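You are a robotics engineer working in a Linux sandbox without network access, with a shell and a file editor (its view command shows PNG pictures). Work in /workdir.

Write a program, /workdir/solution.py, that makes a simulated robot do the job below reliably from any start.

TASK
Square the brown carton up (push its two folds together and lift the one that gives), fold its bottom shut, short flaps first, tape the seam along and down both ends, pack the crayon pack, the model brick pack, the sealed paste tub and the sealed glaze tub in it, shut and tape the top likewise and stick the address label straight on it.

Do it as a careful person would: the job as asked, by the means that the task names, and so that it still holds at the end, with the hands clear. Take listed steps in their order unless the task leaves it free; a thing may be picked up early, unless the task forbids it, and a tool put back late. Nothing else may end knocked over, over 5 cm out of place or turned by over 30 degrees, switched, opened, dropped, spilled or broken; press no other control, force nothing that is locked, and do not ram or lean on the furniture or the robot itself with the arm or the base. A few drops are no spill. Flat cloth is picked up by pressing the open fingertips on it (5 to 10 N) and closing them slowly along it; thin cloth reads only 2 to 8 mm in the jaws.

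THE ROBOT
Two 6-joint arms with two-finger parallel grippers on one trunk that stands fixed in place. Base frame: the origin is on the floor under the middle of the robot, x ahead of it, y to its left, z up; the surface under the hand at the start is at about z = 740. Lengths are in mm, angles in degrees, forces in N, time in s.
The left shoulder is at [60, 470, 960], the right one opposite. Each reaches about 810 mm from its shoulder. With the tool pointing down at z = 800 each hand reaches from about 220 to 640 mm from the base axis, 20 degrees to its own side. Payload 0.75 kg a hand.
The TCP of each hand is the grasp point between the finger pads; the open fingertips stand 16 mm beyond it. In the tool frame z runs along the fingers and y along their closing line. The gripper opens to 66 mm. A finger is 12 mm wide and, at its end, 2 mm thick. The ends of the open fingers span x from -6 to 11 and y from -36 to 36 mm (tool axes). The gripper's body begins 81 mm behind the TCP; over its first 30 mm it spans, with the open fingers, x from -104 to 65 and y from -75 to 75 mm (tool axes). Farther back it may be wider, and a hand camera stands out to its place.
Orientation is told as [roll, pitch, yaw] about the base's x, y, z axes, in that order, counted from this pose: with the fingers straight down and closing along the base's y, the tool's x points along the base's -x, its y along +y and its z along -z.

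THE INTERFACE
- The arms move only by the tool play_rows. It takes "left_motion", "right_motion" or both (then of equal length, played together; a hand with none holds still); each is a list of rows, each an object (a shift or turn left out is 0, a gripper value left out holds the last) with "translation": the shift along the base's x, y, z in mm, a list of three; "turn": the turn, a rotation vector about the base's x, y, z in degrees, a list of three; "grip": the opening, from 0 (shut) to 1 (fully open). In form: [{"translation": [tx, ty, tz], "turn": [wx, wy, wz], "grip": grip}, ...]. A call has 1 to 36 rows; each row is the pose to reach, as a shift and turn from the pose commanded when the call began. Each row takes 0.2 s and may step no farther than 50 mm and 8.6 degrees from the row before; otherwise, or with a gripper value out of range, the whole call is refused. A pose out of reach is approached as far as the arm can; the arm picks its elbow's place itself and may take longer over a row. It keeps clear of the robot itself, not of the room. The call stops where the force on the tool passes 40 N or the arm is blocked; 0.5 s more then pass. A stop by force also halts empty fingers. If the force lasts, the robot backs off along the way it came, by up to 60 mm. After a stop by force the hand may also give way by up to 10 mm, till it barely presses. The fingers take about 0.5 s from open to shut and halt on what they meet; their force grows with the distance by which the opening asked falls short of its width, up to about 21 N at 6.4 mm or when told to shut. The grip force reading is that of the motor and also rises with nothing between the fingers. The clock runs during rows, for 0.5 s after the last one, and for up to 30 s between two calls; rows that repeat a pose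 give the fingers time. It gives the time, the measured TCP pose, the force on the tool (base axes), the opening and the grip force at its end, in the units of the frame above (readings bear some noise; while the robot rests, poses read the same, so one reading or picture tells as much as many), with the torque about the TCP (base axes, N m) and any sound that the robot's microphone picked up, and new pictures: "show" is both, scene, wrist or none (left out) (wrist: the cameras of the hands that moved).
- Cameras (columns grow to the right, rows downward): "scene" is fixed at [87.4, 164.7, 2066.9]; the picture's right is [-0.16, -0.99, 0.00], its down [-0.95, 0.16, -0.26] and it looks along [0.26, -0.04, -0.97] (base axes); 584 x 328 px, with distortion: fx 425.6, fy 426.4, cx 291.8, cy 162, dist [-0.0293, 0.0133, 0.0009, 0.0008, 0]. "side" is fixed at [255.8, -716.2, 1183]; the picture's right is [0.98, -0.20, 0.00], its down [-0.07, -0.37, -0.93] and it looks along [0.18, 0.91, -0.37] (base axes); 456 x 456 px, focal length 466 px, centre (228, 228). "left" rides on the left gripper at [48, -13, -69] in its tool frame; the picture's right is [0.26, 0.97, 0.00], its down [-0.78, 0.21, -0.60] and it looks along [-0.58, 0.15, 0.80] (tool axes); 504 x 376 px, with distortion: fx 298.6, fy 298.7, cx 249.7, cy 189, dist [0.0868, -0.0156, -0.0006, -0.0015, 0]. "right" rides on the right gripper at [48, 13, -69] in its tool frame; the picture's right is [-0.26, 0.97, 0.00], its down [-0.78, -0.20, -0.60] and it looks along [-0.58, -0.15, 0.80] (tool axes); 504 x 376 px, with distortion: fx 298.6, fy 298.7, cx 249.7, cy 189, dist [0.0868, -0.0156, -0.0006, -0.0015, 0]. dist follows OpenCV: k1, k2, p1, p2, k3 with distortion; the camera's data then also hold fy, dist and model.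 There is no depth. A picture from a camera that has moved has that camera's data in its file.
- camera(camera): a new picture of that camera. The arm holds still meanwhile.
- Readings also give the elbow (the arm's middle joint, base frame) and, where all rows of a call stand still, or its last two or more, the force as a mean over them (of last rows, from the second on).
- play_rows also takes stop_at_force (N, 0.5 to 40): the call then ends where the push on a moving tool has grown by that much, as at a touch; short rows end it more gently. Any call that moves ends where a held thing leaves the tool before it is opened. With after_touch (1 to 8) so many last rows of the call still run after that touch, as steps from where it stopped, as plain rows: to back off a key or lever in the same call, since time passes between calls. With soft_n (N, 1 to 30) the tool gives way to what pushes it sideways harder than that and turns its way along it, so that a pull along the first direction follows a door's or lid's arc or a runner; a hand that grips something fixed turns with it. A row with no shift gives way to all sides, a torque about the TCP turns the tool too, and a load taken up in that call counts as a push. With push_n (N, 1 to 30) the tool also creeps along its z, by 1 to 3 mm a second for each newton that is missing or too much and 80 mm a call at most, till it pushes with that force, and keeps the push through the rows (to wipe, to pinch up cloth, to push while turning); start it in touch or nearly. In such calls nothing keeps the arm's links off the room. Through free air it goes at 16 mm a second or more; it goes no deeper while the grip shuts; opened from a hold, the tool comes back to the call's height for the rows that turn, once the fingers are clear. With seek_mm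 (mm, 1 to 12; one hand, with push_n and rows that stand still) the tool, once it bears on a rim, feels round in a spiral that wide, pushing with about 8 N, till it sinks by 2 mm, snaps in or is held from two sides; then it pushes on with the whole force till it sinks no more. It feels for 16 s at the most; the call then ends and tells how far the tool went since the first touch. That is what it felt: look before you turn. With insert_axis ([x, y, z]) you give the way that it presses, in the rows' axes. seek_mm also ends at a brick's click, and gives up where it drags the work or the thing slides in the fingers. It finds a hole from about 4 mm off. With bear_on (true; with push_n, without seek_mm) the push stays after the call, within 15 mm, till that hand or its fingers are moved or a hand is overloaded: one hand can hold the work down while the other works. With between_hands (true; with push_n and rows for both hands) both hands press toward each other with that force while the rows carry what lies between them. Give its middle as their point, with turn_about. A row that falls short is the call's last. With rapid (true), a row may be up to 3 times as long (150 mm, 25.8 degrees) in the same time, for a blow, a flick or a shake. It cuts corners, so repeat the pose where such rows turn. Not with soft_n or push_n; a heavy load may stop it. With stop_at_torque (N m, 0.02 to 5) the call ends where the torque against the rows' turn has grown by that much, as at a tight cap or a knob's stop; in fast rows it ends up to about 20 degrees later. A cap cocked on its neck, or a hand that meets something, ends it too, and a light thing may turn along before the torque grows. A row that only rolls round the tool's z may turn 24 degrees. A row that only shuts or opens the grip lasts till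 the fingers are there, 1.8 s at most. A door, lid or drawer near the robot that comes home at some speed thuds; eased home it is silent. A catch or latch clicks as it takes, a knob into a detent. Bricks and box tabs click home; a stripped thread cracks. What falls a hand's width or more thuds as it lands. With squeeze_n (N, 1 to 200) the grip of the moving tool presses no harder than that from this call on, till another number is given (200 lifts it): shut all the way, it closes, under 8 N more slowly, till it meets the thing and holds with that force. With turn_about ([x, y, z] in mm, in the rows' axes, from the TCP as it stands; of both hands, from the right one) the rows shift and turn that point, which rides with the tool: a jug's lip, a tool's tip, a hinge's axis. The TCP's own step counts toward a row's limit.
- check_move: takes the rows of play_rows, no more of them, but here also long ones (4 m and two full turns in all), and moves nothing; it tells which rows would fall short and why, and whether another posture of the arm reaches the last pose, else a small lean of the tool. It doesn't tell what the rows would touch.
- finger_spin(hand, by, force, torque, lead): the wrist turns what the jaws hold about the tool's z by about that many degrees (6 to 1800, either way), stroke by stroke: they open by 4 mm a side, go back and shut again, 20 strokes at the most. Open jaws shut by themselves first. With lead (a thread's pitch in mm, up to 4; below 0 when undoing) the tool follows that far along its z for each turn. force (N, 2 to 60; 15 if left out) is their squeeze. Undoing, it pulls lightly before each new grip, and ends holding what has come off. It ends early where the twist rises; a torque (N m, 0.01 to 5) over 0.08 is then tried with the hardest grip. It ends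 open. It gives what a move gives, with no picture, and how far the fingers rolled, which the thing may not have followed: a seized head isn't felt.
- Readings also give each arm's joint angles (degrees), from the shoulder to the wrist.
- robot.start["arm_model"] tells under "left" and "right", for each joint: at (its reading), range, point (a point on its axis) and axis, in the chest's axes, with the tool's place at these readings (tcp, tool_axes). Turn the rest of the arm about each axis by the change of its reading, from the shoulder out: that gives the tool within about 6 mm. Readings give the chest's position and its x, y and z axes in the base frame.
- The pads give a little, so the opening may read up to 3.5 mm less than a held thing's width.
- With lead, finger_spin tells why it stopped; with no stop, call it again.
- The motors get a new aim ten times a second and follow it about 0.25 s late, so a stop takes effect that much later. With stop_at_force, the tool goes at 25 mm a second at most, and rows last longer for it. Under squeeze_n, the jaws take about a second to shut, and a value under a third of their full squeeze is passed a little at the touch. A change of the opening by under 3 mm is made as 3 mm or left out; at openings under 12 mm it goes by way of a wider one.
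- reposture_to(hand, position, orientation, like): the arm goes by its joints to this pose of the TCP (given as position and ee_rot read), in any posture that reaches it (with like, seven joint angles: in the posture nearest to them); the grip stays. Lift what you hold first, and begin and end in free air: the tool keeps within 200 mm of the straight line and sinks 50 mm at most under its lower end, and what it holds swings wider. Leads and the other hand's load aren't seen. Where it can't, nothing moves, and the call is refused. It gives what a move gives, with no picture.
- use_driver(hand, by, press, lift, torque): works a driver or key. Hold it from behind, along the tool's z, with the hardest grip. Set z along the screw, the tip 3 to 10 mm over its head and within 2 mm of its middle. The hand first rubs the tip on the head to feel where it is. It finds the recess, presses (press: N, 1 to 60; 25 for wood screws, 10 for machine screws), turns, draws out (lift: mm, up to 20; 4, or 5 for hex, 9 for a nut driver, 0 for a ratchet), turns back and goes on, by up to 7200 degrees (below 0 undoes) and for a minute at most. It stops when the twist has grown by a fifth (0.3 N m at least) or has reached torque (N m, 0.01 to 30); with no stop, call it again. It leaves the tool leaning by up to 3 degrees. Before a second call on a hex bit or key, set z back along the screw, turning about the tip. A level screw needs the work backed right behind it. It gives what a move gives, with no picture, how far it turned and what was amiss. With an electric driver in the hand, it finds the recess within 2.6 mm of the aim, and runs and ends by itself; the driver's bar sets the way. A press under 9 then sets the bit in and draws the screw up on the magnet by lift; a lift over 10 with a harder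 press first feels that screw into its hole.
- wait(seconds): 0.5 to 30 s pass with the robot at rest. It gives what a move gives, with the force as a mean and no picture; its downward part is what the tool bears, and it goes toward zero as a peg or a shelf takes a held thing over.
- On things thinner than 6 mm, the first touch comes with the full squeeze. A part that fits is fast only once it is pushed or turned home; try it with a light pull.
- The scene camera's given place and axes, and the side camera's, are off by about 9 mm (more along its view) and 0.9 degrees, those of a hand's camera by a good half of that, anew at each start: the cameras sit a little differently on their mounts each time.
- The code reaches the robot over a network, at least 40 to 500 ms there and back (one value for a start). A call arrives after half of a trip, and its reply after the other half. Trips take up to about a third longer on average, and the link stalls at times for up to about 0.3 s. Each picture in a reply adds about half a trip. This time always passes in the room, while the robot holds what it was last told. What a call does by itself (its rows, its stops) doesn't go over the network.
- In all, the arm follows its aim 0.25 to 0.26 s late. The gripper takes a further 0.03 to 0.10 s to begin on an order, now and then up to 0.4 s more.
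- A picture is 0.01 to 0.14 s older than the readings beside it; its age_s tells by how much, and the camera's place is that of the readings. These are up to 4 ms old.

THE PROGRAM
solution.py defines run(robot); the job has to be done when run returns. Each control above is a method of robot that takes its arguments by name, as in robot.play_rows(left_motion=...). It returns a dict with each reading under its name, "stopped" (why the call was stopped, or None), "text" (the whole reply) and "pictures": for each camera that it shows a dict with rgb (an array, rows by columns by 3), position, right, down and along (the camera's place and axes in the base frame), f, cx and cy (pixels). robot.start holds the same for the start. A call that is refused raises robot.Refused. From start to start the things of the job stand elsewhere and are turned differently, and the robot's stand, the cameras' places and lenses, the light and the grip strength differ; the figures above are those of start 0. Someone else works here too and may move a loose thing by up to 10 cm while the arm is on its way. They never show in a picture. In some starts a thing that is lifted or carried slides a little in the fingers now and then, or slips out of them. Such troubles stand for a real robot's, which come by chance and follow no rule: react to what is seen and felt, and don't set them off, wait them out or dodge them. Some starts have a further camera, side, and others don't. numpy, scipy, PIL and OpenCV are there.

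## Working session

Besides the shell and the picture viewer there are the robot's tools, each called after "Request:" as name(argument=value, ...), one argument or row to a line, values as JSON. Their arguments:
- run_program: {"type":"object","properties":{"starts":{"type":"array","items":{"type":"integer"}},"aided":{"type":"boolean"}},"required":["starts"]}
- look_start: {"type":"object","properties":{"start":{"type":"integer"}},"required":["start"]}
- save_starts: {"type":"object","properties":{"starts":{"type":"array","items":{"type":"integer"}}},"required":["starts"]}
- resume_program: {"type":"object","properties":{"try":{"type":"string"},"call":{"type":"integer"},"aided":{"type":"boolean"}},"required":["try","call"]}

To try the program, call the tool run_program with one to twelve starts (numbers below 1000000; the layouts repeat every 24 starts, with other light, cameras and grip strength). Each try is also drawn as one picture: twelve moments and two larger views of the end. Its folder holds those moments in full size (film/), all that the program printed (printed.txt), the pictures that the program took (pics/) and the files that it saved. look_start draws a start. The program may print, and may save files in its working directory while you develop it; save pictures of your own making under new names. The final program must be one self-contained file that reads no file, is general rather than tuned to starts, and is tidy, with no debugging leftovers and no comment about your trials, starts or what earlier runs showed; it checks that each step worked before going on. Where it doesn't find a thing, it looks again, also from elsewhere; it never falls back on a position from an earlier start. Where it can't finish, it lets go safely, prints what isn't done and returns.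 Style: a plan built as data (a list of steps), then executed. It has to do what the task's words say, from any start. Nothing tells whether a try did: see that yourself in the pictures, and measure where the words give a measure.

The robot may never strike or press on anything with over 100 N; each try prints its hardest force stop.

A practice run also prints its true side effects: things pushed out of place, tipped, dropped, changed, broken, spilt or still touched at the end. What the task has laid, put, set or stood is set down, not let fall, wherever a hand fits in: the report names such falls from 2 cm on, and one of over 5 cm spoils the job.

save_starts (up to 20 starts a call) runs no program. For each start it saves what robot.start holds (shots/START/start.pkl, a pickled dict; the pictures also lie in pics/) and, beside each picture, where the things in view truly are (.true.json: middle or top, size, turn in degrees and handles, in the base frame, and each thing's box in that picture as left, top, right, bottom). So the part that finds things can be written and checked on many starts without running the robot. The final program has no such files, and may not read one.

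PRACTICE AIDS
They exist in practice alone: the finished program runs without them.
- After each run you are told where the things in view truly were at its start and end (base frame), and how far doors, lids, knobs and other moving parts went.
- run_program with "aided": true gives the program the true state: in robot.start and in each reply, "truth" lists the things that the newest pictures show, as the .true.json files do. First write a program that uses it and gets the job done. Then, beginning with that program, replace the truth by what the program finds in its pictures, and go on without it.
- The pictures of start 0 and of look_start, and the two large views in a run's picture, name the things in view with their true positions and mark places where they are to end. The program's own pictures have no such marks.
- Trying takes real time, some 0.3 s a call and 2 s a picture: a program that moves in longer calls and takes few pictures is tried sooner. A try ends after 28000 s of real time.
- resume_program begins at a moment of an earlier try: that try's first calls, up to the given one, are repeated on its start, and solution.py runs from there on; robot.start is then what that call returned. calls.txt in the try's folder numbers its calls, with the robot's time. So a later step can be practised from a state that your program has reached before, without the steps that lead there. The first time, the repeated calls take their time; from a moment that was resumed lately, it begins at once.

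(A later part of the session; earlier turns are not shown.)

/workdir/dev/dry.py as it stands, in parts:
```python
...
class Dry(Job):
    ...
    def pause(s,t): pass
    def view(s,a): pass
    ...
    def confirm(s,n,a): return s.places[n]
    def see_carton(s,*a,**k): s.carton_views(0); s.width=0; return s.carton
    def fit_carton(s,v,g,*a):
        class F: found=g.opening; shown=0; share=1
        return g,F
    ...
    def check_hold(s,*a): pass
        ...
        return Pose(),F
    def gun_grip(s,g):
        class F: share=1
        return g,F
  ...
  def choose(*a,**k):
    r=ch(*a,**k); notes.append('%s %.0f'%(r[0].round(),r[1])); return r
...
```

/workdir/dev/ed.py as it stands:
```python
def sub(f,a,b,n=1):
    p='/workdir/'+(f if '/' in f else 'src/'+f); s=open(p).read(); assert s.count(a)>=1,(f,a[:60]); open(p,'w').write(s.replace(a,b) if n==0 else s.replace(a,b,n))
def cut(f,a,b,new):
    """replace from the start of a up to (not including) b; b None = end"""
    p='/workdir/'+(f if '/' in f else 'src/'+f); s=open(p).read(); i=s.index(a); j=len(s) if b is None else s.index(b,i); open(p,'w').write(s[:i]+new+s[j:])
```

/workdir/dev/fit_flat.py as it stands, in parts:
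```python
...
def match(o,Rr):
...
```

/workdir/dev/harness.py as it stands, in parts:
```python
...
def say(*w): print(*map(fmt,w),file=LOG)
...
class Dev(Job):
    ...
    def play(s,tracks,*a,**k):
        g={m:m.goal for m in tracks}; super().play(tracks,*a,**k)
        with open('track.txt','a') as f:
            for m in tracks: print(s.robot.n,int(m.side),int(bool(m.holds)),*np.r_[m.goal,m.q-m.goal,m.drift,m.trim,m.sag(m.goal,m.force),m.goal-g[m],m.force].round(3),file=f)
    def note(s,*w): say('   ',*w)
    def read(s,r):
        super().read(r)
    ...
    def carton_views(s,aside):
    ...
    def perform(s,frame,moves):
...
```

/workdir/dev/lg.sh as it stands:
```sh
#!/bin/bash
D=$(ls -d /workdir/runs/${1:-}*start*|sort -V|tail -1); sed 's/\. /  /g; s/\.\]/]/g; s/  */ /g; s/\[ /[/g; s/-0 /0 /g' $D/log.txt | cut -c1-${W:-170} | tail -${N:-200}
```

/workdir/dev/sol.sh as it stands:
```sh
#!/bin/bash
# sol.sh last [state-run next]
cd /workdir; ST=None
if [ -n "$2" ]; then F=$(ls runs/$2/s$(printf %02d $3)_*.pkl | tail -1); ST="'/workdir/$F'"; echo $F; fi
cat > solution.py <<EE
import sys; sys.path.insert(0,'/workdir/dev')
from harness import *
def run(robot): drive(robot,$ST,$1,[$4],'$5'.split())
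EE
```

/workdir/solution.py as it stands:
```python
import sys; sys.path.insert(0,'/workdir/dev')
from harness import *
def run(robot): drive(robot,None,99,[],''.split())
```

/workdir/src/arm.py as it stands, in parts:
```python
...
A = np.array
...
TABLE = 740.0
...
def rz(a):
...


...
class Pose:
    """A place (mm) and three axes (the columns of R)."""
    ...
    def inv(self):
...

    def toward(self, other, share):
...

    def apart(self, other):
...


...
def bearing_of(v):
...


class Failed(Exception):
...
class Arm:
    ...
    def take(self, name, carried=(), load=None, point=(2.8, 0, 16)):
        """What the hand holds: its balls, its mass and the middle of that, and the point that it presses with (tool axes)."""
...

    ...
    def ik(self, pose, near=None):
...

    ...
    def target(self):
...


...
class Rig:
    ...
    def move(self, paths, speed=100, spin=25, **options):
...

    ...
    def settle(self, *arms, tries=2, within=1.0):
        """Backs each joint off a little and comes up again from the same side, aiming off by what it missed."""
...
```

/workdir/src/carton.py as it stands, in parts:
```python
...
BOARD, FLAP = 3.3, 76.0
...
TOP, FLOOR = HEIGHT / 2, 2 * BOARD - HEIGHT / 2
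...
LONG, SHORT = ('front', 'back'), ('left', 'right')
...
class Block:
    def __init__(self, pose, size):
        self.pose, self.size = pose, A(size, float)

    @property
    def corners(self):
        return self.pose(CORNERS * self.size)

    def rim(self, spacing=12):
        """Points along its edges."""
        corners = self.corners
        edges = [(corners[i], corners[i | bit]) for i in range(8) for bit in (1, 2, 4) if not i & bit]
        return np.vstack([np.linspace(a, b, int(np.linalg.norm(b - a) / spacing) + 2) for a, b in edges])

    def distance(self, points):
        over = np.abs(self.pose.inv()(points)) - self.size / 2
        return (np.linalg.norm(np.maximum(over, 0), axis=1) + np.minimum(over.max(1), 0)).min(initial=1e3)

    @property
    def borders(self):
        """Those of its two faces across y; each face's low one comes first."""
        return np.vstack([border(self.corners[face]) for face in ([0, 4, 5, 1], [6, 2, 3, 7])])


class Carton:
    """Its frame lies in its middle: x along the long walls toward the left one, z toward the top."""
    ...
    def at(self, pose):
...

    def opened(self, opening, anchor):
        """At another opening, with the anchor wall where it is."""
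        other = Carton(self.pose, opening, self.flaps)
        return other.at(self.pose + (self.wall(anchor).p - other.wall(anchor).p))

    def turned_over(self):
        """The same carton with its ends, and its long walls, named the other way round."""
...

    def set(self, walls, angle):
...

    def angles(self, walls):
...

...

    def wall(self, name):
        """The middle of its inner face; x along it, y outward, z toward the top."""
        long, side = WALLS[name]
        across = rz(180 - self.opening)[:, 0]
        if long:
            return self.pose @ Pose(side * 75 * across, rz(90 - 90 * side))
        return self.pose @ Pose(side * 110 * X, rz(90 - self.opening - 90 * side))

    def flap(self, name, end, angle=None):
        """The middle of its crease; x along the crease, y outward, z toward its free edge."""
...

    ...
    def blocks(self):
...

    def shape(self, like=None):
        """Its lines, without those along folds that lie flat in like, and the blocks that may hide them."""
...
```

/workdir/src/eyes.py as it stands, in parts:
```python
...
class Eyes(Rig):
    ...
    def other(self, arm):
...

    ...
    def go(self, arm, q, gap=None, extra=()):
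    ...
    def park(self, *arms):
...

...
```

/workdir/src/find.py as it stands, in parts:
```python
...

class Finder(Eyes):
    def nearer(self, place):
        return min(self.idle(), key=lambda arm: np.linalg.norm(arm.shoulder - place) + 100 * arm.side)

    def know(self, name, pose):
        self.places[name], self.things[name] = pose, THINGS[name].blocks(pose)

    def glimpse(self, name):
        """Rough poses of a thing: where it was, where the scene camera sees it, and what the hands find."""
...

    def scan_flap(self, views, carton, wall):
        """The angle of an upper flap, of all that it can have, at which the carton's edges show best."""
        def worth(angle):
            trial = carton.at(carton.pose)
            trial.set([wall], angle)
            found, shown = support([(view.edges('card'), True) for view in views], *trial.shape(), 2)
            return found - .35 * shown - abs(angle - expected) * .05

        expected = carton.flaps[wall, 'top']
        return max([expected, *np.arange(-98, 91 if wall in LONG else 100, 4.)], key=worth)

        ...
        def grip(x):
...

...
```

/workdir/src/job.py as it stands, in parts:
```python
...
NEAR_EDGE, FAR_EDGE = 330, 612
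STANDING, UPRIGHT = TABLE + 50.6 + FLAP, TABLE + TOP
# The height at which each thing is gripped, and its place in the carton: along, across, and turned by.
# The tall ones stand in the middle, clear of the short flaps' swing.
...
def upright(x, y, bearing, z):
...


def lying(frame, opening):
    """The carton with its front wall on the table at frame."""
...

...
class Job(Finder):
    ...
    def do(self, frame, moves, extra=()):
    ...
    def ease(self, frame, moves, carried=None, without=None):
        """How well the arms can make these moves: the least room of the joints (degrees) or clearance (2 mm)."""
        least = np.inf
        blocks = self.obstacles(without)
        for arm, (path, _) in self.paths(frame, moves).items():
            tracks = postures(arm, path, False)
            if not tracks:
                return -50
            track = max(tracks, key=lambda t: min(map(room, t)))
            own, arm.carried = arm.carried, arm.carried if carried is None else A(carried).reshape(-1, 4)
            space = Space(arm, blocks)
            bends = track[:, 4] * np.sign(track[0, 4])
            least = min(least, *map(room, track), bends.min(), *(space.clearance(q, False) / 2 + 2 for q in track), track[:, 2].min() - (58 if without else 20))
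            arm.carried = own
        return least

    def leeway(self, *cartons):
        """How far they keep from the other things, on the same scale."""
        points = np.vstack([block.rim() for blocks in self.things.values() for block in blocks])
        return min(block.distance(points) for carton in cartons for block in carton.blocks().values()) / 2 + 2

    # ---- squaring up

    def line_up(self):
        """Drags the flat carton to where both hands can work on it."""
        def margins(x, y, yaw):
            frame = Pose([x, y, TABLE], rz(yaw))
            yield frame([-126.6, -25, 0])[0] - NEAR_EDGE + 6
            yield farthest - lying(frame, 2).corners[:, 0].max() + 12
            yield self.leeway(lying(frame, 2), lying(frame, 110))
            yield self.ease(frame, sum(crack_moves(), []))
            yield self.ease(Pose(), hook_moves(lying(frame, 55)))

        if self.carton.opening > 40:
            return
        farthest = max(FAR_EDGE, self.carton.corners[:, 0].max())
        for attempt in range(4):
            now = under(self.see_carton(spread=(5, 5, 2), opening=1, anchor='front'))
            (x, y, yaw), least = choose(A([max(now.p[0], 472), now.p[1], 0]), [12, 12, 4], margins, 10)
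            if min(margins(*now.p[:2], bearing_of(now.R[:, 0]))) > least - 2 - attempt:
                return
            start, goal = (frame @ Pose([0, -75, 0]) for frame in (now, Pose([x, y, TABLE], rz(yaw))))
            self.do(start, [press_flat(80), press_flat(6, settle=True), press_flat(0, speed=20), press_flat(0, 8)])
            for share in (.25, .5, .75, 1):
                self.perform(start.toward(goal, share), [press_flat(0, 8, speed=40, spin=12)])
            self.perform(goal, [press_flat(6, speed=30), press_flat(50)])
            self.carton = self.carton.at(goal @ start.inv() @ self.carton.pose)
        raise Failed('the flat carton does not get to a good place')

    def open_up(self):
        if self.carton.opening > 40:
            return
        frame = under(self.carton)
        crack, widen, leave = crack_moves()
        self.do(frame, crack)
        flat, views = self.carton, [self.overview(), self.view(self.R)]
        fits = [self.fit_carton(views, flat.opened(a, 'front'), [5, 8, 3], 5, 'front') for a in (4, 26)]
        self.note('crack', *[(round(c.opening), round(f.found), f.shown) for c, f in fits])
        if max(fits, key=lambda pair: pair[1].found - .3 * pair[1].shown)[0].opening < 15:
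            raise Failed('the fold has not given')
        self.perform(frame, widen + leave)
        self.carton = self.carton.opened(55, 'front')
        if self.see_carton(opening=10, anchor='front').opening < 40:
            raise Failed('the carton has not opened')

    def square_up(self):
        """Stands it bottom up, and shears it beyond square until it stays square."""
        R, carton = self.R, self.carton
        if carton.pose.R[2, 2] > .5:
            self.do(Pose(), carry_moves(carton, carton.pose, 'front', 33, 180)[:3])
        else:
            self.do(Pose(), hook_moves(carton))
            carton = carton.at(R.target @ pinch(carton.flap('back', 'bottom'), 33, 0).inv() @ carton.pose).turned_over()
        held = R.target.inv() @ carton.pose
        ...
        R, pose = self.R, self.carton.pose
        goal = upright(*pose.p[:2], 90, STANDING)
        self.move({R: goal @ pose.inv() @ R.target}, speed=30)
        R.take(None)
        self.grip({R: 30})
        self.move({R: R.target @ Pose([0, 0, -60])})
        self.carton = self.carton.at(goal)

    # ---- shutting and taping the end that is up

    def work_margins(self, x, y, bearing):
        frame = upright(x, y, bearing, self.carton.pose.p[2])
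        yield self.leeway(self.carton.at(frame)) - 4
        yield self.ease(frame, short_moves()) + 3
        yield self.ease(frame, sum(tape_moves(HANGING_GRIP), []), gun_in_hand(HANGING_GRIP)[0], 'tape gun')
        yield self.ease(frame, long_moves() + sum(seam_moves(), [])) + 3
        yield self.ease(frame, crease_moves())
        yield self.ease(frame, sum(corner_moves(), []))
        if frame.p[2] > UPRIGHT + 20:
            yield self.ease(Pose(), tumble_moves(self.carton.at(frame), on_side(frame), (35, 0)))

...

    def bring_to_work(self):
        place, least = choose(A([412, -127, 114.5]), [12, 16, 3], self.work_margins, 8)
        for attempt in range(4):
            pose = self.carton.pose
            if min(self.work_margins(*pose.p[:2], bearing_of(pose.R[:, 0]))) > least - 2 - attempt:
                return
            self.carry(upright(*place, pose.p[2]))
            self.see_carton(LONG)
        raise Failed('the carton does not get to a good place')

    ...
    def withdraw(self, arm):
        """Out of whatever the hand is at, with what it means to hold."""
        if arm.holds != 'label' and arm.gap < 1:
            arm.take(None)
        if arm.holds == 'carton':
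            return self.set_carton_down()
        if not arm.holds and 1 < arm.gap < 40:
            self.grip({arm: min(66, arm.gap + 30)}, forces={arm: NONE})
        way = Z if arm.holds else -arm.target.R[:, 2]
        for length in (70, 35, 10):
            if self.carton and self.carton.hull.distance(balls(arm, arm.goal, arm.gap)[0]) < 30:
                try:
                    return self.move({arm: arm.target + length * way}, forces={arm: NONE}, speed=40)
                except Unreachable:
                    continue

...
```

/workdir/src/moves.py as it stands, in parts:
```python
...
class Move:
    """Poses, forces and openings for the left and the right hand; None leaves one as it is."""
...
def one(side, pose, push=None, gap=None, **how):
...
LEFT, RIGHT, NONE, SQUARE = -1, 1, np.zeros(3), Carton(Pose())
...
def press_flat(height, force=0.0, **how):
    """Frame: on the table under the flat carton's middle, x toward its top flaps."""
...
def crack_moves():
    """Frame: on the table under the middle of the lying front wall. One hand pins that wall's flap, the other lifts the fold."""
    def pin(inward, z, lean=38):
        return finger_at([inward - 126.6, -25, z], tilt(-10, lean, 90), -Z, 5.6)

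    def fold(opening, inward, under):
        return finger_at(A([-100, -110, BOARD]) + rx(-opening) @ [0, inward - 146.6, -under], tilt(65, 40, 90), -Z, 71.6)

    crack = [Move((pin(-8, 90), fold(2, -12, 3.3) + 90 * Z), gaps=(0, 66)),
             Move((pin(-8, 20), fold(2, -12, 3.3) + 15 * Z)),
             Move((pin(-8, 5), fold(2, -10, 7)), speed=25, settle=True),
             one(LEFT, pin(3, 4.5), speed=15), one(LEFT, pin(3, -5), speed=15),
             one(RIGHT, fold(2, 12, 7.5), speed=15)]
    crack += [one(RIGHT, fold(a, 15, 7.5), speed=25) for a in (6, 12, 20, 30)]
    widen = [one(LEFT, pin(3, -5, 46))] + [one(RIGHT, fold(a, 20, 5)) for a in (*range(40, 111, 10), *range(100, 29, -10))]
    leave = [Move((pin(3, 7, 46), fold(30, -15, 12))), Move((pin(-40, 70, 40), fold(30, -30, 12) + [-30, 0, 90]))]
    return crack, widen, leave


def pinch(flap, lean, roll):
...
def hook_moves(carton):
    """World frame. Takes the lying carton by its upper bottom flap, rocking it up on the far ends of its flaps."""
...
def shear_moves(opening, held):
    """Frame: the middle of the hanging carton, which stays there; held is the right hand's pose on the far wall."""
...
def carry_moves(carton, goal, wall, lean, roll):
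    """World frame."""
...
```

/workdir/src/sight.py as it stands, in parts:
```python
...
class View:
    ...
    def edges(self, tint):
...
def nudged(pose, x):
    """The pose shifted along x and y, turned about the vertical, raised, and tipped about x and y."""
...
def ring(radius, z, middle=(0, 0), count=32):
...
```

```bash
cd /workdir && sed -i 's#D=$(ls -d /workdir/runs/${1:-}\*start\*|sort -V|tail -1)#D=$(ls -d /workdir/runs/${1:-}*start${2:-}*|sort -V|tail -1)#' dev/lg.sh && for s in 100 101; do echo == $s; W=150 dev/lg.sh 088 $s | grep -vE "misfits|camera|left \[|right \[" | head -48; done
```

```text
== 100
0 calibrate @0
 gauge [-2.8 -3.8 -0.5 0 0 0 ]
1 survey @72
 find tape gun 80 [697 -469 769] err [1.8 1.3 0 0.4]
2 line_up @80
 carton 0083l [480 -129 746] 85 open 2 [0 0 0 0] share 0.95/605 err [0 0.1 0.2 -0.3 -0.1 -0.1] 0 [0 0 0 0]
3 open_up @87
 crack (25, 305, 355) (25, 309, 371)
 carton 0129l [489 -64 775] 82 open 25 [0 0 0 0] share 0.81/546 err [-0.2 -0.4 0.2 -1.3 -0.1 -0.1] -1 [0 0 0 0]
FAILED @133 Failed('the carton has not opened') open_up:147
None recover @134
 carton 0141l [489 -64 775] 82 open 25 [0 0 0 0] share 0.81/576 err [-0.2 -0.8 0.1 -1.2 -0.1 -0.1] 0 [0 0 0 0]
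2 line_up @145
 carton 0148l [490 -65 775] 82 open 25 [0 0 0 0] share 0.82/577 err [-0.1 -0.9 0.1 -1.3 -0.1 -0.1] 0 [0 0 0 0]
 carton 0172l [489 -86 746] 85 open 2 [0 0 0 0] share 0.96/584 err [-0.2 -0.1 0.1 -0.4 -0.1 0 ] 0 [0 0 0 0]
 carton 0198l [498 -94 746] 89 open 2 [0 0 0 0] share 0.96/598 err [-0.2 0.3 0.2 -0.7 -0.1 0 ] 0 [0 0 0 0]
3 open_up @203
 crack (30, 291, 328) (30, 295, 343)
 MOVED 246 crayon pack [407.0, 270.0, 758.0] [415.0, 304.0, 758.0] 0.00
 MOVED 246 model brick pack [489.0, 174.0, 765.0] [496.0, 207.0, 765.0] 0.00
 MOVED 246 paste tub [498.0, 283.0, 768.0] [507.0, 316.0, 768.0] 0.00
 MOVED 246 glaze tub [398.0, 163.0, 767.0] [405.0, 197.0, 767.0] 0.00
 carton 0246l [504 -39 800] 82 open 50 [0 0 0 0] share 0.19/121 BAD err [-12.2 -1 1.7 34 -0.1 0.1] 33 [0 0 0 0]
 carton 0246l [516 -39 765] 80 open 17 [0 0 0 0] share 0.90/539 err [-0.2 -0.7 0.1 -1.4 -0.1 0.1] 0 [0 0 0 0]
FAILED @250 Failed('the carton has not opened') open_up:147
None recover @251
 carton 0258l [516 -39 765] 80 open 17 [0 0 0 0] share 0.90/550 err [-0.1 -0.5 0.1 -1.3 -0.1 0 ] 0 [0 0 0 1]
2 line_up @262
 carton 0265l [516 -39 765] 80 open 17 [0 0 0 0] share 0.90/548 err [0.2 -0.8 0 -1.4 -0.1 0.1] 0 [0 0 0 1]
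3 open_up @269
 crack (32, 277, 326) (32, 283, 342)
 carton 0312l [521 -23 791] 80 open 41 [0 0 0 0] share 0.81/588 err [-0.1 -0.7 0.1 -1.6 -0.1 -0.6] 0 [0 0 0 1]
4 square_up @316
 carton 0335l [425 -77 914] 91 open 122 [0 0 0 0] share 0.67/300 err [0.2 -1.3 0.3 -1.9 -0.7 -0.7] 0 [-1 1 -1 -1]
 carton 0363l [437 -69 878] 90 open 88 [0 0 0 0] share 0.69/331 err [0 -0.8 0.3 -1.3 0.4 -0.7] 0 [2 1 -1 -2]
 carton 0370l [437 -70 867] 90 open 89 [0 0 0 0] share 0.66/567 err [0.2 -0.4 0 0.2 0 0 ] 0 [1 1 -1 -1]
5 stand_long_flaps @376
6 bring_to_work @376
 carton 0391l [411 -127 867] 115 open 90 [0 0 -2 -1] share 0.66/537 err [0.8 -0.5 0.1 0.2 0 0 ] 0 [1 1 -1 -1]
7 stand_long_flaps @396
8 fold_short_flaps @396
 carton 0421l [407 -125 867] 115 open 91 [64 49 -1 -2] share 0.59/516 err [-0.5 0.2 0.1 0.1 0 0 ] 0 [63 49 0 -1]
 STOP 439 stopped in row 2 (right hand): the held thing left the tool; the commanded pose is now the measured one
 STOP 441 stopped (left hand): the held thing left the tool; the commanded pose is now the measured one
 STOP 445 stopped in row 2 (right hand): the held thing left the tool; the commanded pose is now the measured one
 carton 0454l [407 -126 867] 115 open 90 [94 92 -1 -2] share 0.66/576 err [-0.2 -0.1 0 0.2 0 -0.1] 0 [93 90 0 -1]
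9 fold_long_flaps @459
 carton 0486l [427 -126 867] 100 open 90 [94 92 15 90] share 0.68/330 err [-1.4 0.2 0.2 0.3 0 0 ] 0 [93 91 15 90]
== 101
0 calibrate @0
 gauge [-4 -4.7 -0.4 0 0 0 ]
1 survey @74
 find tape gun 82 [617 -368 769] err [0.6 1.3 0 -0.1]
2 line_up @82
 carton 0085l [360 -132 746] 104 open 2 [0 0 0 0] share 0.94/557 err [0 -0.5 0 -0.2 -0.1 0 ] 0 [0 0 0 0]
 MOVED 110 tape gun [472.0, -359.0, 769.0] [478.0, -370.0, 769.0] -10.0
 carton 0110l [451 -128 746] 96 open 2 [0 0 0 0] share 0.91/543 err [-0.7 -0.1 0 -0.3 0 0.1] 0 [0 0 0 0]
 carton 0136l [458 -126 746] 94 open 2 [0 0 0 0] share 0.91/542 err [-0.4 0.1 0 -0.4 0 0.1] 0 [0 0 0 0]
3 open_up @141
 crack (12, 141, 333) (27, 314, 371)
 carton 0183l [473 -71 804] 93 open 54 [0 0 0 0] share 0.21/141 BAD err [3.1 -35.7 3.2 31.3 0 0.1] 31 [0 0 0 0]
 carton 0183l [470 -36 772] 89 open 23 [0 0 0 0] share 0.83/587 err [0.1 -0.8 -0.1 -0.3 0 0.1] 0 [0 0 0 0]
 carton 0190l [469 -35 772] 89 open 23 [0 0 0 0] share 0.85/536 err [-0.8 -0.2 -0.1 -0.3 0 0 ] 0 [0 0 0 0]
FAILED @194 Failed('the carton has not opened') open_up:147
None recover @195
 carton 0202l [469 -36 772] 90 open 23 [0 0 0 0] share 0.85/596 err [-0.2 -1 0.1 -0.3 0 0 ] 0 [0 0 0 0]
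2 line_up @206
 carton 0209l [470 -35 772] 90 open 23 [0 0 0 0] share 0.86/600 err [-0.1 -0.3 0.1 -0.3 0 0 ] 0 [0 0 0 0]
 carton 0234l [479 -59 746] 88 open 2 [0 0 0 0] share 0.96/596 err [-0.2 -0.3 0 -0.4 -0.1 0 ] 0 [0 0 0 0]
3 open_up @239
 crack (16, 146, 351) (30, 310, 366)
 carton 0282l [487 -22 788] 88 open 37 [0 0 0 0] share 0.79/553 err [-0.3 -0.7 0.4 -1.7 -0.2 -0.7] -1 [0 0 0 0]
FAILED @286 Failed('the carton has not opened') open_up:147
None recover @287
 carton 0294l [487 -22 788] 88 open 37 [0 0 0 0] share 0.78/545 err [-0.4 -0.7 0.5 -1.7 -0.2 -0.7] -1 [0 0 0 0]
2 line_up @298
 carton 0301l [487 -23 788] 88 open 37 [0 0 0 0] share 0.77/542 err [-0.6 -1 0.4 -1.6 -0.2 -0.7] 0 [0 0 0 0]
 carton 0326l [484 -33 797] 90 open 46 [0 0 0 0] share 0.28/176 BAD err [-0.9 21.4 -1.1 46.6 -0.1 0 ] 41 [0 0 0 0]
 carton 0326l [484 -33 797] 90 open 46 [0 0 0 0] share 0.28/177 BAD err [-1 21.4 -1.2 46.6 -0.1 0 ] 41 [0 0 0 0]
 carton 0335l [477 -39 793] 91 open 42 [0 0 0 0] share 0.17/107 BAD err [-8 15.5 -0.2 43 -0.1 -0.1] 37 [0 0 0 0]
 carton 0335l [479 -23 788] 90 open 37 [0 0 0 0] share 0.16/117 BAD err [-5.8 31.3 -1.1 37.6 -0.1 -0.1] 31 [0 0 0 0]
 carton 0342l [484 -49 775] 91 open 25 [0 0 0 0] share 0.29/223 BAD err [-0.9 5.5 0 24.9 0 0 ] 20 [0 0 0 0]
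 carton 0342l [484 -49 775] 91 open 25 [0 0 0 0] share 0.29/223 BAD err [-0.9 5.5 0 24.9 0 0 ] 20 [0 0 0 0]
FAILED @346 Failed('the carton does not show as expected') line_up:121 see_carton:124
None recover @347
 carton 0354l [484 -36 788] 90 open 42 [0 0 0 0] share 0.25/180 BAD err [-0.7 18.4 -1.1 38.2 -0.1 -0.1] 37 [0 0 0 0]
 carton 0354l [484 -36 788] 90 open 42 [0 0 0 0] share 0.25/180 BAD err [-0.7 18.4 -1.1 38.2 -0.1 -0.1] 37 [0 0 0 0]
 carton 0361l [477 -24 788] 91 open 37 [0 0 0 0] share 0.16/116 BAD err [-7.5 30.8 -0.1 38.2 -0.1 -0.1] 32 [0 0 0 0]
 carton 0361l [478 -23 788] 90 open 36 [0 0 0 0] share 0.16/118 BAD err [-6.6 31.4 -0.6 38.2 -0.1 -0.1] 31 [0 0 0 0]
 carton 0368l [471 -47 788] 91 open 3 [0 0 0 0] share 0.36/231 BAD err [-13.4 7.7 0.4 38.1 0 0 ] -2 [0 0 0 0]
 carton 0368l [480 -50 788] 91 open 27 [0 0 0 0] share 0.24/187 BAD err [-4.4 4.4 0 38.1 0 0 ] 22 [0 0 0 0]
FAILED @372 Failed('the carton does not show as expected') recover:520 see_carton:124
None clear_hands @373
```

```bash
cd /workdir && W=140 dev/lg.sh 088 100 | tail -n +52 | grep -v BAD | head -12;  for s in 106 112; do echo == $s; W=140 dev/lg.sh 088 $s | grep -vE "misfits|camera|left \[|right \[|BAD|gauge|find tape|^[01] " | sed 's/ err.*\] \(-*[0-9]* \[\)/ e\1/' | head -42; done
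```

```text
 carton 0486l [427 -126 867] 100 open 90 [94 92 15 90] share 0.68/330 err [-1.4 0.2 0.2 0.3 0 0 ] 0 [93 91 15 90]
 carton 0502r [450 -122 867] 98 open 92 [90 90 17 46] share 0.59/233 err [-10.7 -2.4 0.3 -0.5 0.5 0.5] 0 [98 90 7 53]
FAILED @503 Failed('the long flaps do not stay down') fold_long_flaps:272
None recover @504
 carton 0513l [472 -100 867] 99 open 92 [94 92 12 54] share 0.72/632 err [-1.2 0.1 0 0.2 0 -0.1] 0 [93 90 12 53]
9 fold_long_flaps @517
 carton 0541l [527 -82 867] 89 open 92 [94 92 16 90] share 0.66/256 err [-0.7 0 0.2 0.2 0 -0.1] 0 [93 96 16 53]
 carton 0545l [527 -81 867] 89 open 92 [94 92 16 90] share 0.52/216 err [-0.8 0.8 0.2 0.2 0 -0.1] 0 [93 96 16 53]
FAILED @546 Unreachable('the left arm cannot reach') fold_long_flaps:269 do:78 approach:65 travel:78
None recover @547
 carton 0556l [526 -82 867] 89 open 92 [93 91 16 54] share 0.75/651 err [-1 0.4 0 0.1 0 0 ] 0 [93 90 16 53]
9 fold_long_flaps @561
== 106
2 line_up @81
 carton 0084l [513 -97 746] 97 open 2 [0 0 0 0] share 0.90/562 e0 [0 0 0 0]
 carton 0109l [508 -84 746] 90 open 2 [0 0 0 0] share 0.95/620 e0 [0 0 0 -0]
3 open_up @114
 crack (24, 259, 344) (24, 288, 358)
 carton 0156l [511 -44 787] 89 open 35 [0 0 0 0] share 0.80/560 e0 [0 0 0 -0]
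FAILED @160 Failed('the carton has not opened') open_up:147
None recover @161
 carton 0168l [511 -45 787] 89 open 36 [0 0 0 0] share 0.80/570 e0 [0 0 0 -0]
2 line_up @172
 carton 0175l [512 -45 787] 89 open 36 [0 0 0 0] share 0.81/574 e0 [0 0 0 -0]
 carton 0215l [510 -64 768] 86 open 20 [0 0 0 0] share 0.40/306 e15 [0 0 0 0]
 carton 0240l [510 -68 749] 89 open 4 [0 0 0 0] share 0.94/589 e0 [0 0 0 0]
3 open_up @245
 crack (24, 166, 315) (29, 298, 365)
 carton 0287l [511 -41 792] 85 open 41 [0 0 0 0] share 0.76/535 e0 [0 0 0 0]
4 square_up @291
 carton 0311l [422 -59 915] 91 open 123 [0 0 0 0] share 0.67/325 e0 [0 1 -1 -1]
FAILED @323 Unreachable('right') square_up:180 do:79 perform:103 perform:72 move:332 tracks:325 ik:166 solve:144
None recover @324
 carton 0337l [448 -52 867] 101 open 113 [1 1 -2 -1] share 0.74/662 e0 [1 1 -1 -1]
2 line_up @342
3 open_up @342
4 square_up @342
FAILED @350 Unreachable('right') square_up:170 move:332 tracks:325 ik:166 solve:144
None recover @351
 carton 0361l [450 -49 867] 91 open 117 [2 1 -2 0] share 0.72/657 e0 [1 1 -1 -1]
2 line_up @366
3 open_up @366
4 square_up @366
 carton 0380l [433 -46 918] 91 open 118 [2 1 -2 0] share 0.73/360 e0 [1 1 -1 -2]
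 carton 0408l [430 -51 873] 89 open 89 [0 0 0 0] share 0.70/339 e0 [2 1 -1 -2]
 carton 0415l [429 -50 867] 91 open 90 [0 0 0 0] share 0.66/588 e0 [1 1 -1 -1]
5 stand_long_flaps @420
6 bring_to_work @420
 carton 0438l [410 -121 867] 113 open 103 [0 0 -2 2] share 0.58/482 e1 [1 1 -1 1]
 carton 0460l [414 -140 867] 113 open 103 [0 0 -2 2] share 0.59/504 e1 [1 1 -1 1]
7 stand_long_flaps @465
8 fold_short_flaps @465
FAILED @510 Failed('the carton does not show as expected') fold_short_flaps:257 see_carton:124
None recover @511
FAILED @536 Failed('the carton does not show as expected') recover:520 see_carton:124
== 112
2 line_up @80
 carton 0083l [418 -34 746] 111 open 2 [0 0 0 0] share 0.93/541 e0 [0 0 0 0]
 carton 0108l [476 -41 746] 92 open 2 [0 0 0 0] share 0.95/559 e0 [0 0 0 0]
3 open_up @113
 crack (12, 129, 305) (28, 282, 326)
 carton 0155l [487 27 777] 89 open 26 [0 0 0 0] share 0.81/498 e-1 [0 0 0 0]
FAILED @159 Failed('the carton has not opened') open_up:147
None recover @160
 carton 0167l [487 27 777] 89 open 26 [0 0 0 0] share 0.78/488 e-1 [0 0 0 0]
2 line_up @171
 carton 0174l [487 27 777] 89 open 26 [0 0 0 0] share 0.78/490 e-1 [0 0 0 0]
FAILED @218 Failed('the carton does not show as expected') line_up:121 see_carton:124
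None recover @219
 carton 0240l [469 7 777] 91 open -1 [0 0 0 0] share 0.46/287 e-3 [0 0 0 0]
2 line_up @244
 carton 0261l [468 6 778] 90 open 1 [0 0 0 0] share 0.51/308 e-1 [0 0 0 0]
 carton 0301l [479 -2 776] 91 open -1 [0 0 0 0] share 0.47/296 e-3 [0 0 0 0]
3 open_up @305
 crack (1, 275, 334) (15, 182, 360)
FAILED @323 Failed('the fold has not given') open_up:143
None recover @324
 carton 0334l [497 14 776] 86 open 2 [0 0 0 0] share 0.71/403 e-12 [0 0 0 0]
2 line_up @338
 carton 0341l [496 14 776] 86 open 2 [0 0 0 0] share 0.68/384 e-12 [0 0 0 0]
 carton 0366l [500 -4 763] 88 open -8 [0 0 0 0] share 0.42/242 e-10 [0 0 0 0]
3 open_up @371
 crack (18, 166, 260) (22, 169, 258)
 MOVED 414 crayon pack [297.0, 344.0, 758.0] [293.0, 369.0, 758.0] 7.00
 MOVED 414 model brick pack [391.0, 259.0, 765.0] [396.0, 295.0, 765.0] 6.00
 MOVED 414 paste tub [386.0, 368.0, 768.0] [379.0, 403.0, 768.0] 6.00
 MOVED 414 glaze tub [302.0, 236.0, 767.0] [310.0, 262.0, 767.0] 7.00
FAILED @432 Failed('the carton does not show as expected') open_up:146 see_carton:124
None clear_hands @433
```

```bash
cd /workdir && sed -i "s/drive(robot,\$ST,\$1,\[\$4\],'\$5'.split())/drive(robot,\$ST,\$1,[\$4],'\$5'.split(),\${P:-6})/" dev/sol.sh && P=0 dev/sol.sh 3 088_start101 3 3 left && cat solution.py
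```

```text
runs/088_start101/s03_239.pkl
import sys; sys.path.insert(0,'/workdir/dev')
from harness import *
def run(robot): drive(robot,'/workdir/runs/088_start101/s03_239.pkl',3,[3],'left'.split(),0)
```

```bash
cd /workdir && sed -i 's/s03_239/s03_141/' solution.py && ls runs/088_start101/*.pkl | grep /s0
```

```text
runs/088_start101/s01_74.pkl
runs/088_start101/s02_82.pkl
runs/088_start101/s03_141.pkl
runs/088_start101/s03_239.pkl
```

Request:
resume_program(
  try="088_start101",
  call=141,
  aided=true,
)

```text
start 101: the program ran to its end; ended at 376 s after 110 calls; force stops 0; side effects: none; picture: runs/089_start101/film.png
truly, at the start (base frame, mm): brown carton middle [346.0, -54.0, 742.0], turned -76.0 degrees; crayon pack middle [301.0, 293.0, 758.0], turned -91.0 degrees; brown carton inside top [303.0, -65.0, 818.0], turned -76.0 degrees; model brick pack middle [390.0, 202.0, 765.0], turned -91.0 degrees; sealed paste tub middle [391.0, 312.0, 768.0], turned -91.0 degrees; sealed glaze tub middle [299.0, 185.0, 767.0], turned -91.0 degrees; address label middle [498.0, 278.0, 815.0], turned -90.0 degrees; brown carton left bottom flap middle [255.0, -41.0, 748.0], turned to 0.0 degrees (shut 90.0, open 0.0); brown carton left wall middle [337.0, -20.0, 748.0], turned to 2.0 degrees (shut 90.0, open 0.0); brown carton front bottom flap middle [260.0, -76.0, 742.0], turned to 0.0 degrees (shut 90.0, open 0.0); brown carton left top flap middle [419.0, 1.0, 748.0], turned to 0.0 degrees (shut 90.0, open 0.0); brown carton front top flap middle [432.0, -32.0, 742.0], turned to 0.0 degrees (shut 90.0, open 0.0); order parts board middle [345.0, 252.0, 744.0], turned -91.0 degrees; brown carton back bottom flap middle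 [297.0, -221.0, 751.0], turned to 0.0 degrees (shut 90.0, open 0.0); brown carton back wall middle [383.0, -199.0, 751.0], turned to 178.0 degrees (shut 90.0, open 0.0); label feeder middle [524.0, 278.0, 777.0], turned -90.0 degrees
truly, at the end (base frame, mm): crayon pack middle [301.0, 293.0, 758.0], turned -90.0 degrees; brown carton inside top [429.0, 42.0, 818.0], turned -92.0 degrees; model brick pack middle [390.0, 203.0, 765.0], turned -91.0 degrees; sealed paste tub middle [391.0, 312.0, 768.0], turned -91.0 degrees; sealed glaze tub middle [300.0, 185.0, 767.0], turned -90.0 degrees; address label middle [498.0, 278.0, 815.0], turned -90.0 degrees; brown carton back wall middle [470.0, -94.0, 812.0], turned to 153.8 degrees (shut 90.0, open 0.0); brown carton back bottom flap middle [381.0, -91.0, 813.0], turned to -1.1 degrees (shut 90.0, open 0.0); brown carton left wall middle [475.0, 84.0, 779.0], turned to 26.2 degrees (shut 90.0, open 0.0); brown carton left bottom flap middle [390.0, 87.0, 778.0], turned to 0.3 degrees (shut 90.0, open 0.0); brown carton right wall middle [469.0, -138.0, 775.0], turned to 26.2 degrees (shut 90.0, open 0.0); brown carton right bottom flap middle [384.0, -134.0, 776.0], turned to 1.2 degrees (shut 90.0, open 0.0); brown carton back top flap middle [559.0, -96.0, 812.0], turned to 0.0 degrees (shut 90.0, open 0.0); brown carton left top flap middle [560.0, 82.0, 779.0], turned to 0.0 degrees (shut 90.0, open 0.0); label feeder middle [524.0, 278.0, 777.0], turned -90.0 degrees; brown carton right top flap middle [553.0, -140.0, 775.0], turned to -0.0 degrees (shut 90.0, open 0.0)
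truly, parts that move: brown carton left bottom flap turns from 90 (shut) to 0 (open) degrees: 0 at the start, 0 to 0.3 on the way, 0.3 at the end; brown carton left wall turns from 90 (shut) to 0 (open) degrees: 2 at the start, 2 to 77.5 on the way, 26.2 at the end; brown carton front bottom flap turns from 90 (shut) to 0 (open) degrees: 0 at the start, -2.2 to 0.1 on the way, 0 at the end; brown carton left top flap turns from 90 (shut) to 0 (open) degrees: 0 at the start, 0 to 0 on the way, 0 at the end; brown carton front top flap turns from 90 (shut) to 0 (open) degrees: 0 at the start, 0 to 0 on the way, 0 at the end; brown carton back bottom flap turns from 90 (shut) to 0 (open) degrees: 0 at the start, -1.4 to 0 on the way, -1.1 at the end; brown carton back wall turns from 90 (shut) to 0 (open) degrees: 178 at the start, 102.5 to 178 on the way, 153.8 at the end; brown carton right bottom flap turns from 90 (shut) to 0 (open) degrees: -0 at the start, -0 to 6.6 on the way, 1.2 at the end
```

```bash
cd /workdir && dev/lg.sh 089 | grep -v BAD
```

```text
3 open_up @141
 149 l[50 16 -132][-1 0 0] g0 r[-169 38 -88][-1 0 -1] g66 c [0 1 0] [0 0 0] 2 [0 0 0 0]
 154 l[50 1 -132][0 1 -3] g0 r[-167 19 -88][0 0 0] g65 c [0 1 0] [0 0 0] 2 [0 0 0 0]
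 157 l[50 0 -121][1 -1 -3] g0 c [0 1 1] [0 0 0] 2 [0 0 0 0]
 160 l[50 -9 -121][-2 6 -0] g0 c [0 1 2] [0 -1 0] 2 [0 0 0 0]
 163 r[-145 18 -88][-11 -1 5] g66 c [1 1 3] [0 0 -0] 2 [0 0 0 0]
 166 r[-142 27 -88][-6 -3 3] g66 c [3 8 3] [0 0 0] 8 [0 0 0 0]
 169 r[-140 40 -88][-5 -3 1] g66 c [4 14 3] [0 0 0] 12 [0 0 0 0]
 172 r[-136 58 -88][-4 -4 3] g66 c [7 23 4] [0 0 0] 19 [0 0 0 0]
 175 r[-128 80 -88][-3 -2 3] g66 c [12 34 3] [1 0 -0] 28 [0 0 0 0]
 crack (13, 143, 331) (28, 315, 372)
 180 l[50 -9 -122][-2 6 2] g0 c [13 34 3] [1 -1 -0] 27 [0 0 0 0]
 183 r[-110 98 -88][-5 -1 2] g66 c [21 43 3] [1 -1 -0] 36 [0 0 0 0]
 186 r[-95 114 -88][-4 -2 2] g66 c [29 51 4] [1 -1 -0] 44 [0 0 0 0]
 189 r[-78 128 -88][-4 -2 2] g66 c [38 58 4] [1 -1 -0] 53 [0 0 0 0]
 192 r[-58 138 -88][-4 -3 2] g66 c [48 65 4] [0 -1 0] 62 [0 0 0 0]
 195 r[-37 144 -88][-4 -3 2] g66 c [60 69 3] [0 -1 -0] 72 [0 0 0 0]
 198 r[-15 147 -88][-1 -2 3] g66 c [81 71 5] [0 -1 -0] 76 [0 0 0 0]
 201 r[7 146 -88][-2 -3 1] g66 c [103 70 7] [0 -3 -0] 74 [0 0 0 0]
 204 r[28 141 -88][-2 -5 2] g66 c [126 67 15] [0 -6 -1] 63 [0 0 0 0]
 207 r[7 146 -88][2 -2 3] g66 c [116 70 15] [1 -6 -5] 49 [0 0 0 0]
 210 r[-15 147 -88][2 -2 2] g66 c [110 65 15] [1 -6 -5] 42 [0 0 0 0]
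 213 r[-37 144 -88][2 0 2] g66 c [92 31 12] [0 -6 0] 26 [0 0 0 0]
 216 r[-58 138 -88][2 -1 2] g66 c [92 31 12] [0 -6 0] 26 [0 0 0 0]
 219 r[-78 128 -88][2 0 4] g66 c [92 31 12] [0 -6 0] 26 [0 0 0 0]
 222 r[-95 114 -88][2 -1 1] g66 c [92 31 12] [0 -6 0] 26 [0 0 0 0]
 225 r[-110 98 -88][3 0 1] g66 c [92 31 12] [0 -6 0] 26 [0 0 0 0]
 228 r[-122 79 -88][1 -3 -0] g66 c [92 31 12] [0 -6 0] 26 [0 0 0 0]
 231 l[50 3 -122][3 0 0] g0 r[-156 91 -88][0 -2 2] g66 c [92 31 12] [0 -6 0] 26 [0 0 0 0]
 234 l[50 66 -164][1 -46 33] g0 r[-169 188 -118][10 -67 21] g66 c [92 31 12] [0 -6 0] 26 [0 0 0 0]
 carton 0239l [468 -33 776] 88 open 26 [0 0 0 0] share 0.82/584 err [0.1 -0.8 -0.1 -0.9 -0.1 0 ] 0 [0 0 0 0]
 carton 0246l [468 -32 776] 88 open 26 [0 0 0 0] share 0.80/517 err [-0.5 -0.3 -0.2 -0.7 -0.1 0 ] 0 [0 0 0 0]
FAILED @250 Failed('the carton has not opened') open_up:147
```

```bash
cd /workdir && python3 - <<'E'
import sys; sys.path.insert(0,'/workdir/dev')
from ed import *
sub('moves.py',"one(LEFT, pin(3, 4.5), speed=15), one(LEFT, pin(3, -5), speed=15),","one(LEFT, pin(3, 4.5), speed=15), one(LEFT, pin(3, 2), -15 * Z, speed=15, hold=1),")
cut('moves.py',"    widen = [one(LEFT, pin(3, -5, 46))]","    return crack, widen",'''    widen = [one(LEFT, pin(18, 2, 52), -12 * Z, speed=20), one(LEFT, pin(18, 2, 52), -28 * Z, hold=1)]
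    widen += [one(RIGHT, fold(a, 20, 5), speed=45) for a in range(40, 111, 10)] + [one(RIGHT, fold(110, 20, 5), hold=10)]
    widen += [one(RIGHT, fold(a, 20, 5)) for a in range(95, 34, -15)]
    leave = [Move((pin(18, 7, 52), fold(35, -15, 15)), (NONE, None)), Move((pin(-30, 20, 45), fold(35, -30, 15) + [-15, 0, 45]))]
''')
sub('job.py',"track[:, 2].min() - (58 if without else 20))","elbow - 58 if without else elbow / 2 - 10)")
sub('job.py',"            bends = track[:, 4] * np.sign(track[0, 4])\n","            bends, elbow = track[:, 4] * np.sign(track[0, 4]), track[:, 2].min()\n")
cut('job.py',"        return min(block.distance(points) for carton in cartons","    # ---- squaring",'''        gaps = [block.distance(points) for carton in cartons for block in carton.blocks().values()]
        return (min(gaps) if min(gaps) > 3 else min(carton.footprint.distance(points) for carton in cartons)) / 2 + 2

''')
sub('carton.py','''    def wall(self, name):''','''    @property
    def footprint(self):
        hull = self.hull
        return Block(hull.pose, hull.size + 400 * np.abs(hull.pose.R[2]).round())

    def wall(self, name):''')
cut('job.py',"            start, goal = (frame @ Pose([0, -75, 0])","        raise Failed('the flat carton does",'''            start, goal = (frame @ Pose([0, -75, 0]) for frame in (now, Pose([x, y, TABLE], rz(yaw))))
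            ways = [[start.toward(goal, share) + bow * np.sin(share * np.pi) * Y for share in (.15, .3, .5, .75, 1)] for bow in (0, 12, -12, 25, -25)]
            way = max(ways, key=lambda way: min(8, self.leeway(*(lying(frame @ Pose([0, 75, 0]), 2) for frame in way[:-1]))))
            self.do(start, [press_flat(90), press_flat(6, settle=True), press_flat(0, speed=20), press_flat(0, 8)])
            for frame in way:
                self.perform(frame, [press_flat(0, 8, speed=40, spin=12)])
            self.perform(goal, [press_flat(6, speed=30), press_flat(70)])
            self.carton = lying(goal @ Pose([0, 75, 0]), 2)
''')
sub('job.py',", anchor='front')",")",0)
sub('job.py',"[5, 8, 3], 5, 'front')","[5, 8, 3], 5)")
cut('find.py',"    def fit_carton(","    def scan_flap",'''    def fit_carton(self, views, guess, spread, opening=0.0, flaps=(), give=0.0):
        """spread: how far its pose may be off; opening and give: how far its opening and the named upper flaps may be."""
        def carton(x):
            pose, x = nudged(guess.pose, x[:len(spread)]), x[len(spread):]
            turned = {**guess.flaps, **{(wall, 'top'): guess.flaps[wall, 'top'] + a for wall, a in zip(flaps, x[1:])}}
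            return Carton(pose, guess.opening, turned).opened(guess.opening + x[0])

        fit = Fit([(view.edges('card'), True) for view in views], lambda x: carton(x).shape(guess), [*spread, opening + .01] + [give] * len(flaps))
        return carton(fit.x), fit

''')
cut('find.py',"    def see_carton(","    def gun_grip",'''    def other_guesses(self):
        """Where else, and how much more or less open, the carton may be."""
        carton = self.carton
        openings = (2, 15, 30, 45, 60) if carton.opening < 70 else carton.opening + A([0, 18, -18]) * (not self.taped)
        shifts = [NONE, *ring(45, 0, count=6), *ring(90, 0, count=10)]
        return [carton.at(carton.pose + shift).opened(opening) for opening in set(openings) for shift in shifts]

    def see_carton(self, flaps=(), spread=(10, 10, 4), opening=2.0):
        """Brings what is known of the carton up to date, the angles of the named upper flaps included."""
        def refined(carton):
            carton, _ = self.fit_carton(views, carton, spread, opening, flaps, 5)
            for wall in flaps:
                carton.set([wall], self.scan_flap(views, carton, wall))
            return self.fit_carton(views, carton, A(spread) / 3, opening / 2, flaps, 3)

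        flaps = () if self.taped else flaps
        for aside in (0, 30, -25):
            views = self.carton_views(aside)
            carton, fit = refined(self.carton)
            if fit.share < (.42 if self.taped else .52):
                rough = best_fit(self.fit_carton(views, guess, [22, 22, 12], 4) for guess in self.other_guesses())
                carton, fit = best_fit([(carton, fit), refined(rough[0])])
            if self.judge(carton, fit):
                moved, self.carton = self.carton.pose.apart(carton.pose)[0], carton
                if moved < 50:
                    return carton
        raise Failed('the carton does not show as expected')

    def judge(self, carton, fit):
        return fit.share > .4 and fit.found > 120

''')
sub('find.py','''class Finder(Eyes):''','''def best_fit(pairs):
    return max(pairs, key=lambda pair: pair[1].found - .3 * pair[1].shown)


class Finder(Eyes):''')
sub('job.py',"max(fits, key=lambda pair: pair[1].found - .3 * pair[1].shown)[0]","best_fit(fits)[0]")
sub('carton.py','''    def opened(self, opening, anchor):
        """At another opening, with the anchor wall where it is."""''','''    def opened(self, opening):
        """At another opening, with the front wall where it is."""''')
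sub('carton.py',"self.wall(anchor).p - other.wall(anchor).p","self.wall('front').p - other.wall('front').p")
sub('job.py',"opened(a, 'front')","opened(a)"); sub('job.py',"opened(55, 'front')","opened(55)")
cut('job.py',"    def square_up(self):","    # ---- shutting",'''    def take_up(self):
        """The right hand takes the carton by a long bottom flap and holds it bottom up."""
        R, carton = self.R, self.carton
        if carton.pose.R[2, 2] > .5:
            self.do(Pose(), carry_moves(carton, carton.pose, 'front', 33, 180)[:3])
        else:
            self.do(Pose(), hook_moves(carton))
            carton = carton.at(R.target @ pinch(carton.flap('back', 'bottom'), 33, 0).inv() @ carton.pose).turned_over()
        held = R.target.inv() @ carton.pose
        points = held(carton.pose.inv()(carton.hull.rim(45)))
        R.take('carton', np.column_stack([points, [4] * len(points)]))
        self.check_hold(R, BOARD)
        self.move({R: R.target + 40 * Z})
        self.carton = carton.at(R.target @ held)
        self.go(R, R.ik((self.shearing_place() + 25 * Z) @ held.inv(), A([0, 0, 0, R.goal[3], 60, R.goal[5]])))
        R.take('carton')
        self.carton = carton.at(R.pose @ held)
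        self.check_hold(R, BOARD)
        self.see_carton(spread=(8, 8, 4, 8, 3, 3), opening=6)

    def shearing_place(self):
        def margins(x, y):
            frame = upright(x, y, 90, HANGING)
            yield self.leeway(Carton(frame, opening), Carton(frame, 45))
            yield self.ease(frame, sum(shear_moves(opening, wall), []), ())
            yield x - NEAR_EDGE - 70

        opening, wall = self.carton.opening, self.carton.wall('front').inv() @ self.R.target
        return upright(*choose(A([420, -75]), [15, 25], margins)[0], 90, HANGING)

    def bring_held(self, goal, **how):
        self.move({self.R: goal @ self.carton.pose.inv() @ self.R.target}, **how)
        self.carton = self.carton.at(goal)

    def square_up(self):
        """Shears the hanging carton beyond square until it stays square, and stands it where it is to be shut."""
        self.take_up()
        frame = self.shearing_place()
        for _ in range(4):
            self.bring_held(frame, speed=40)
            push, back = shear_moves(self.carton.opening, self.carton.wall('front').inv() @ self.R.target)
            self.do(frame, push)
            self.pause(14)
            self.perform(frame, back)
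            self.carton = Carton(frame)
            if self.see_carton(spread=(6, 6, 3, 5, 2, 2), opening=6).opening < 93:
                break
        self.park(self.L)
        self.set_carton_down(self.working_place(STANDING)[0])
        if abs(self.see_carton(opening=4).opening - 90) > 4:
            raise Failed('the carton is not square')

    def set_carton_down(self, place):
        R = self.R
        self.bring_held(upright(*place, HANGING), speed=60)
        self.settle(R)
        self.bring_held(upright(*place, STANDING), speed=25)
        R.take(None)
        self.grip({R: 30})
        self.move({R: R.target @ Pose([0, 0, -60])})

''')
sub('job.py',"STANDING, UPRIGHT = TABLE + 50.6 + FLAP, TABLE + TOP","STANDING, UPRIGHT = TABLE + 50.6 + FLAP, TABLE + TOP\nHANGING = STANDING + 22")
sub('job.py','''    def work_margins(self, x, y, bearing):
        frame = upright(x, y, bearing, self.carton.pose.p[2])''','''    def work_margins(self, x, y, bearing, z):
        frame = upright(x, y, bearing, z)''')
sub('job.py','''    def bring_to_work(self):
        place, least = choose(A([412, -127, 114.5]), [12, 16, 3], self.work_margins, 8)
''','''    def working_place(self, z):
        return choose(A([412, -127, 114.5]), [12, 16, 3], lambda *place: self.work_margins(*place, z), 8)

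    def bring_to_work(self):
        if self.carton.pose.p[2] > UPRIGHT + 20 and self.carton.angles(SHORT).min() < 48 and abs(self.carton.opening - 90) > 4:
            self.square_up()
        place, least = self.working_place(self.carton.pose.p[2])
''')
sub('job.py',"self.work_margins(*pose.p[:2], bearing_of(pose.R[:, 0]))","self.work_margins(*pose.p[:2], bearing_of(pose.R[:, 0]), pose.p[2])")
sub('job.py',"return self.set_carton_down()","return self.set_carton_down([*self.carton.pose.p[:2], 90])")
sub('dev/harness.py',"        with open('track.txt','a') as f:","""        for m in tracks:
            if m.pose.apart(m.target)[0]>14: say('    OFF',s.robot.n,m.name,(m.pose.p-m.target.p).round(),m.goal.round(),*[l[:200] for l in s.reply['text'].splitlines() if not re.match('left_|right_|time|chest|truth',l)][:2])
        with open('track.txt','a') as f:""")
E
cat > dev/dryall.sh <<'E'
#!/bin/bash
cd /workdir; L=(${@:-$(seq 0 23)}); H=$(( (${#L[@]}+1)/2 ))
OMP_NUM_THREADS=1 python3 dev/dry.py ${L[@]:0:$H} > tmp/dry_a.txt 2>&1 & OMP_NUM_THREADS=1 python3 dev/dry.py ${L[@]:$H} > tmp/dry_b.txt 2>&1; wait
cat tmp/dry_a.txt tmp/dry_b.txt | sed 's/\. /  /g; s/\.\]/]/g; s/  */ /g; s/\[ /[/g; s/ | put_back:-[0-9] r[0-9]* table//; s/ | stand_long_flaps:-3 l[0-9]* arm//; s/^\([0-9]*\) [0-9]*s [0-9]*/\1/' | cut -c1-330
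E
chmod +x dev/dryall.sh; sed -i "s/def fit_carton(s,v,g,\*a):/def fit_carton(s,v,g,*a):/" dev/dry.py; dev/dryall.sh 0 4 5 9 10 16 17 22
```

```text
0 [483 18 -2] 6 | [483 20 -1] 6 | [420 -54] 10 | [412 -126 114] 6 | [354 8 95] 6 | [412 -127 114] 6
4 [488 -51 0] 6 | [420 -54] 10 | [411 -134 113] 7 | [345 -6 96] 8 | [412 -127 114] 6
5 [478 -34 4] 1 | [488 -21 -1] 6 | [488 -21 0] 6 | [420 -54] 10 | [411 -134 113] 7 | [365 -2 95] 5 | [412 -127 114] 6 | peel_label:3 l481 bench
9 [500 -10 3] 6 | [500 -8 3] 6 | [420 -54] 10 | [411 -134 113] 7 | [363 -8 97] 2 | [412 -127 114] 6
10 [498 -11 1] 6 | [497 -10 -0] 6 | [420 -54] 10 | [411 -134 113] 7 | [350 -6 95] 3 | turn_over:3 l391 paste tub | [412 -127 114] 6
16 [483 43 -2] 6 | [483 43 0] 6 | [420 -54] 10 | [409 -123 114] 6 | [354 8 95] 6 | [412 -127 114] 6
17 [483 -7 -2] 6 | [483 -7 0] 6 | [420 -54] 10 | [411 -134 113] 7 | [366 -1 90] 5 | [412 -127 114] 6
22 [483 -7 -2] 6 | [483 -7 0] 6 | [420 -54] 10 | [411 -134 113] 7 | [363 -2 95] 6 | [412 -127 114] 6
```

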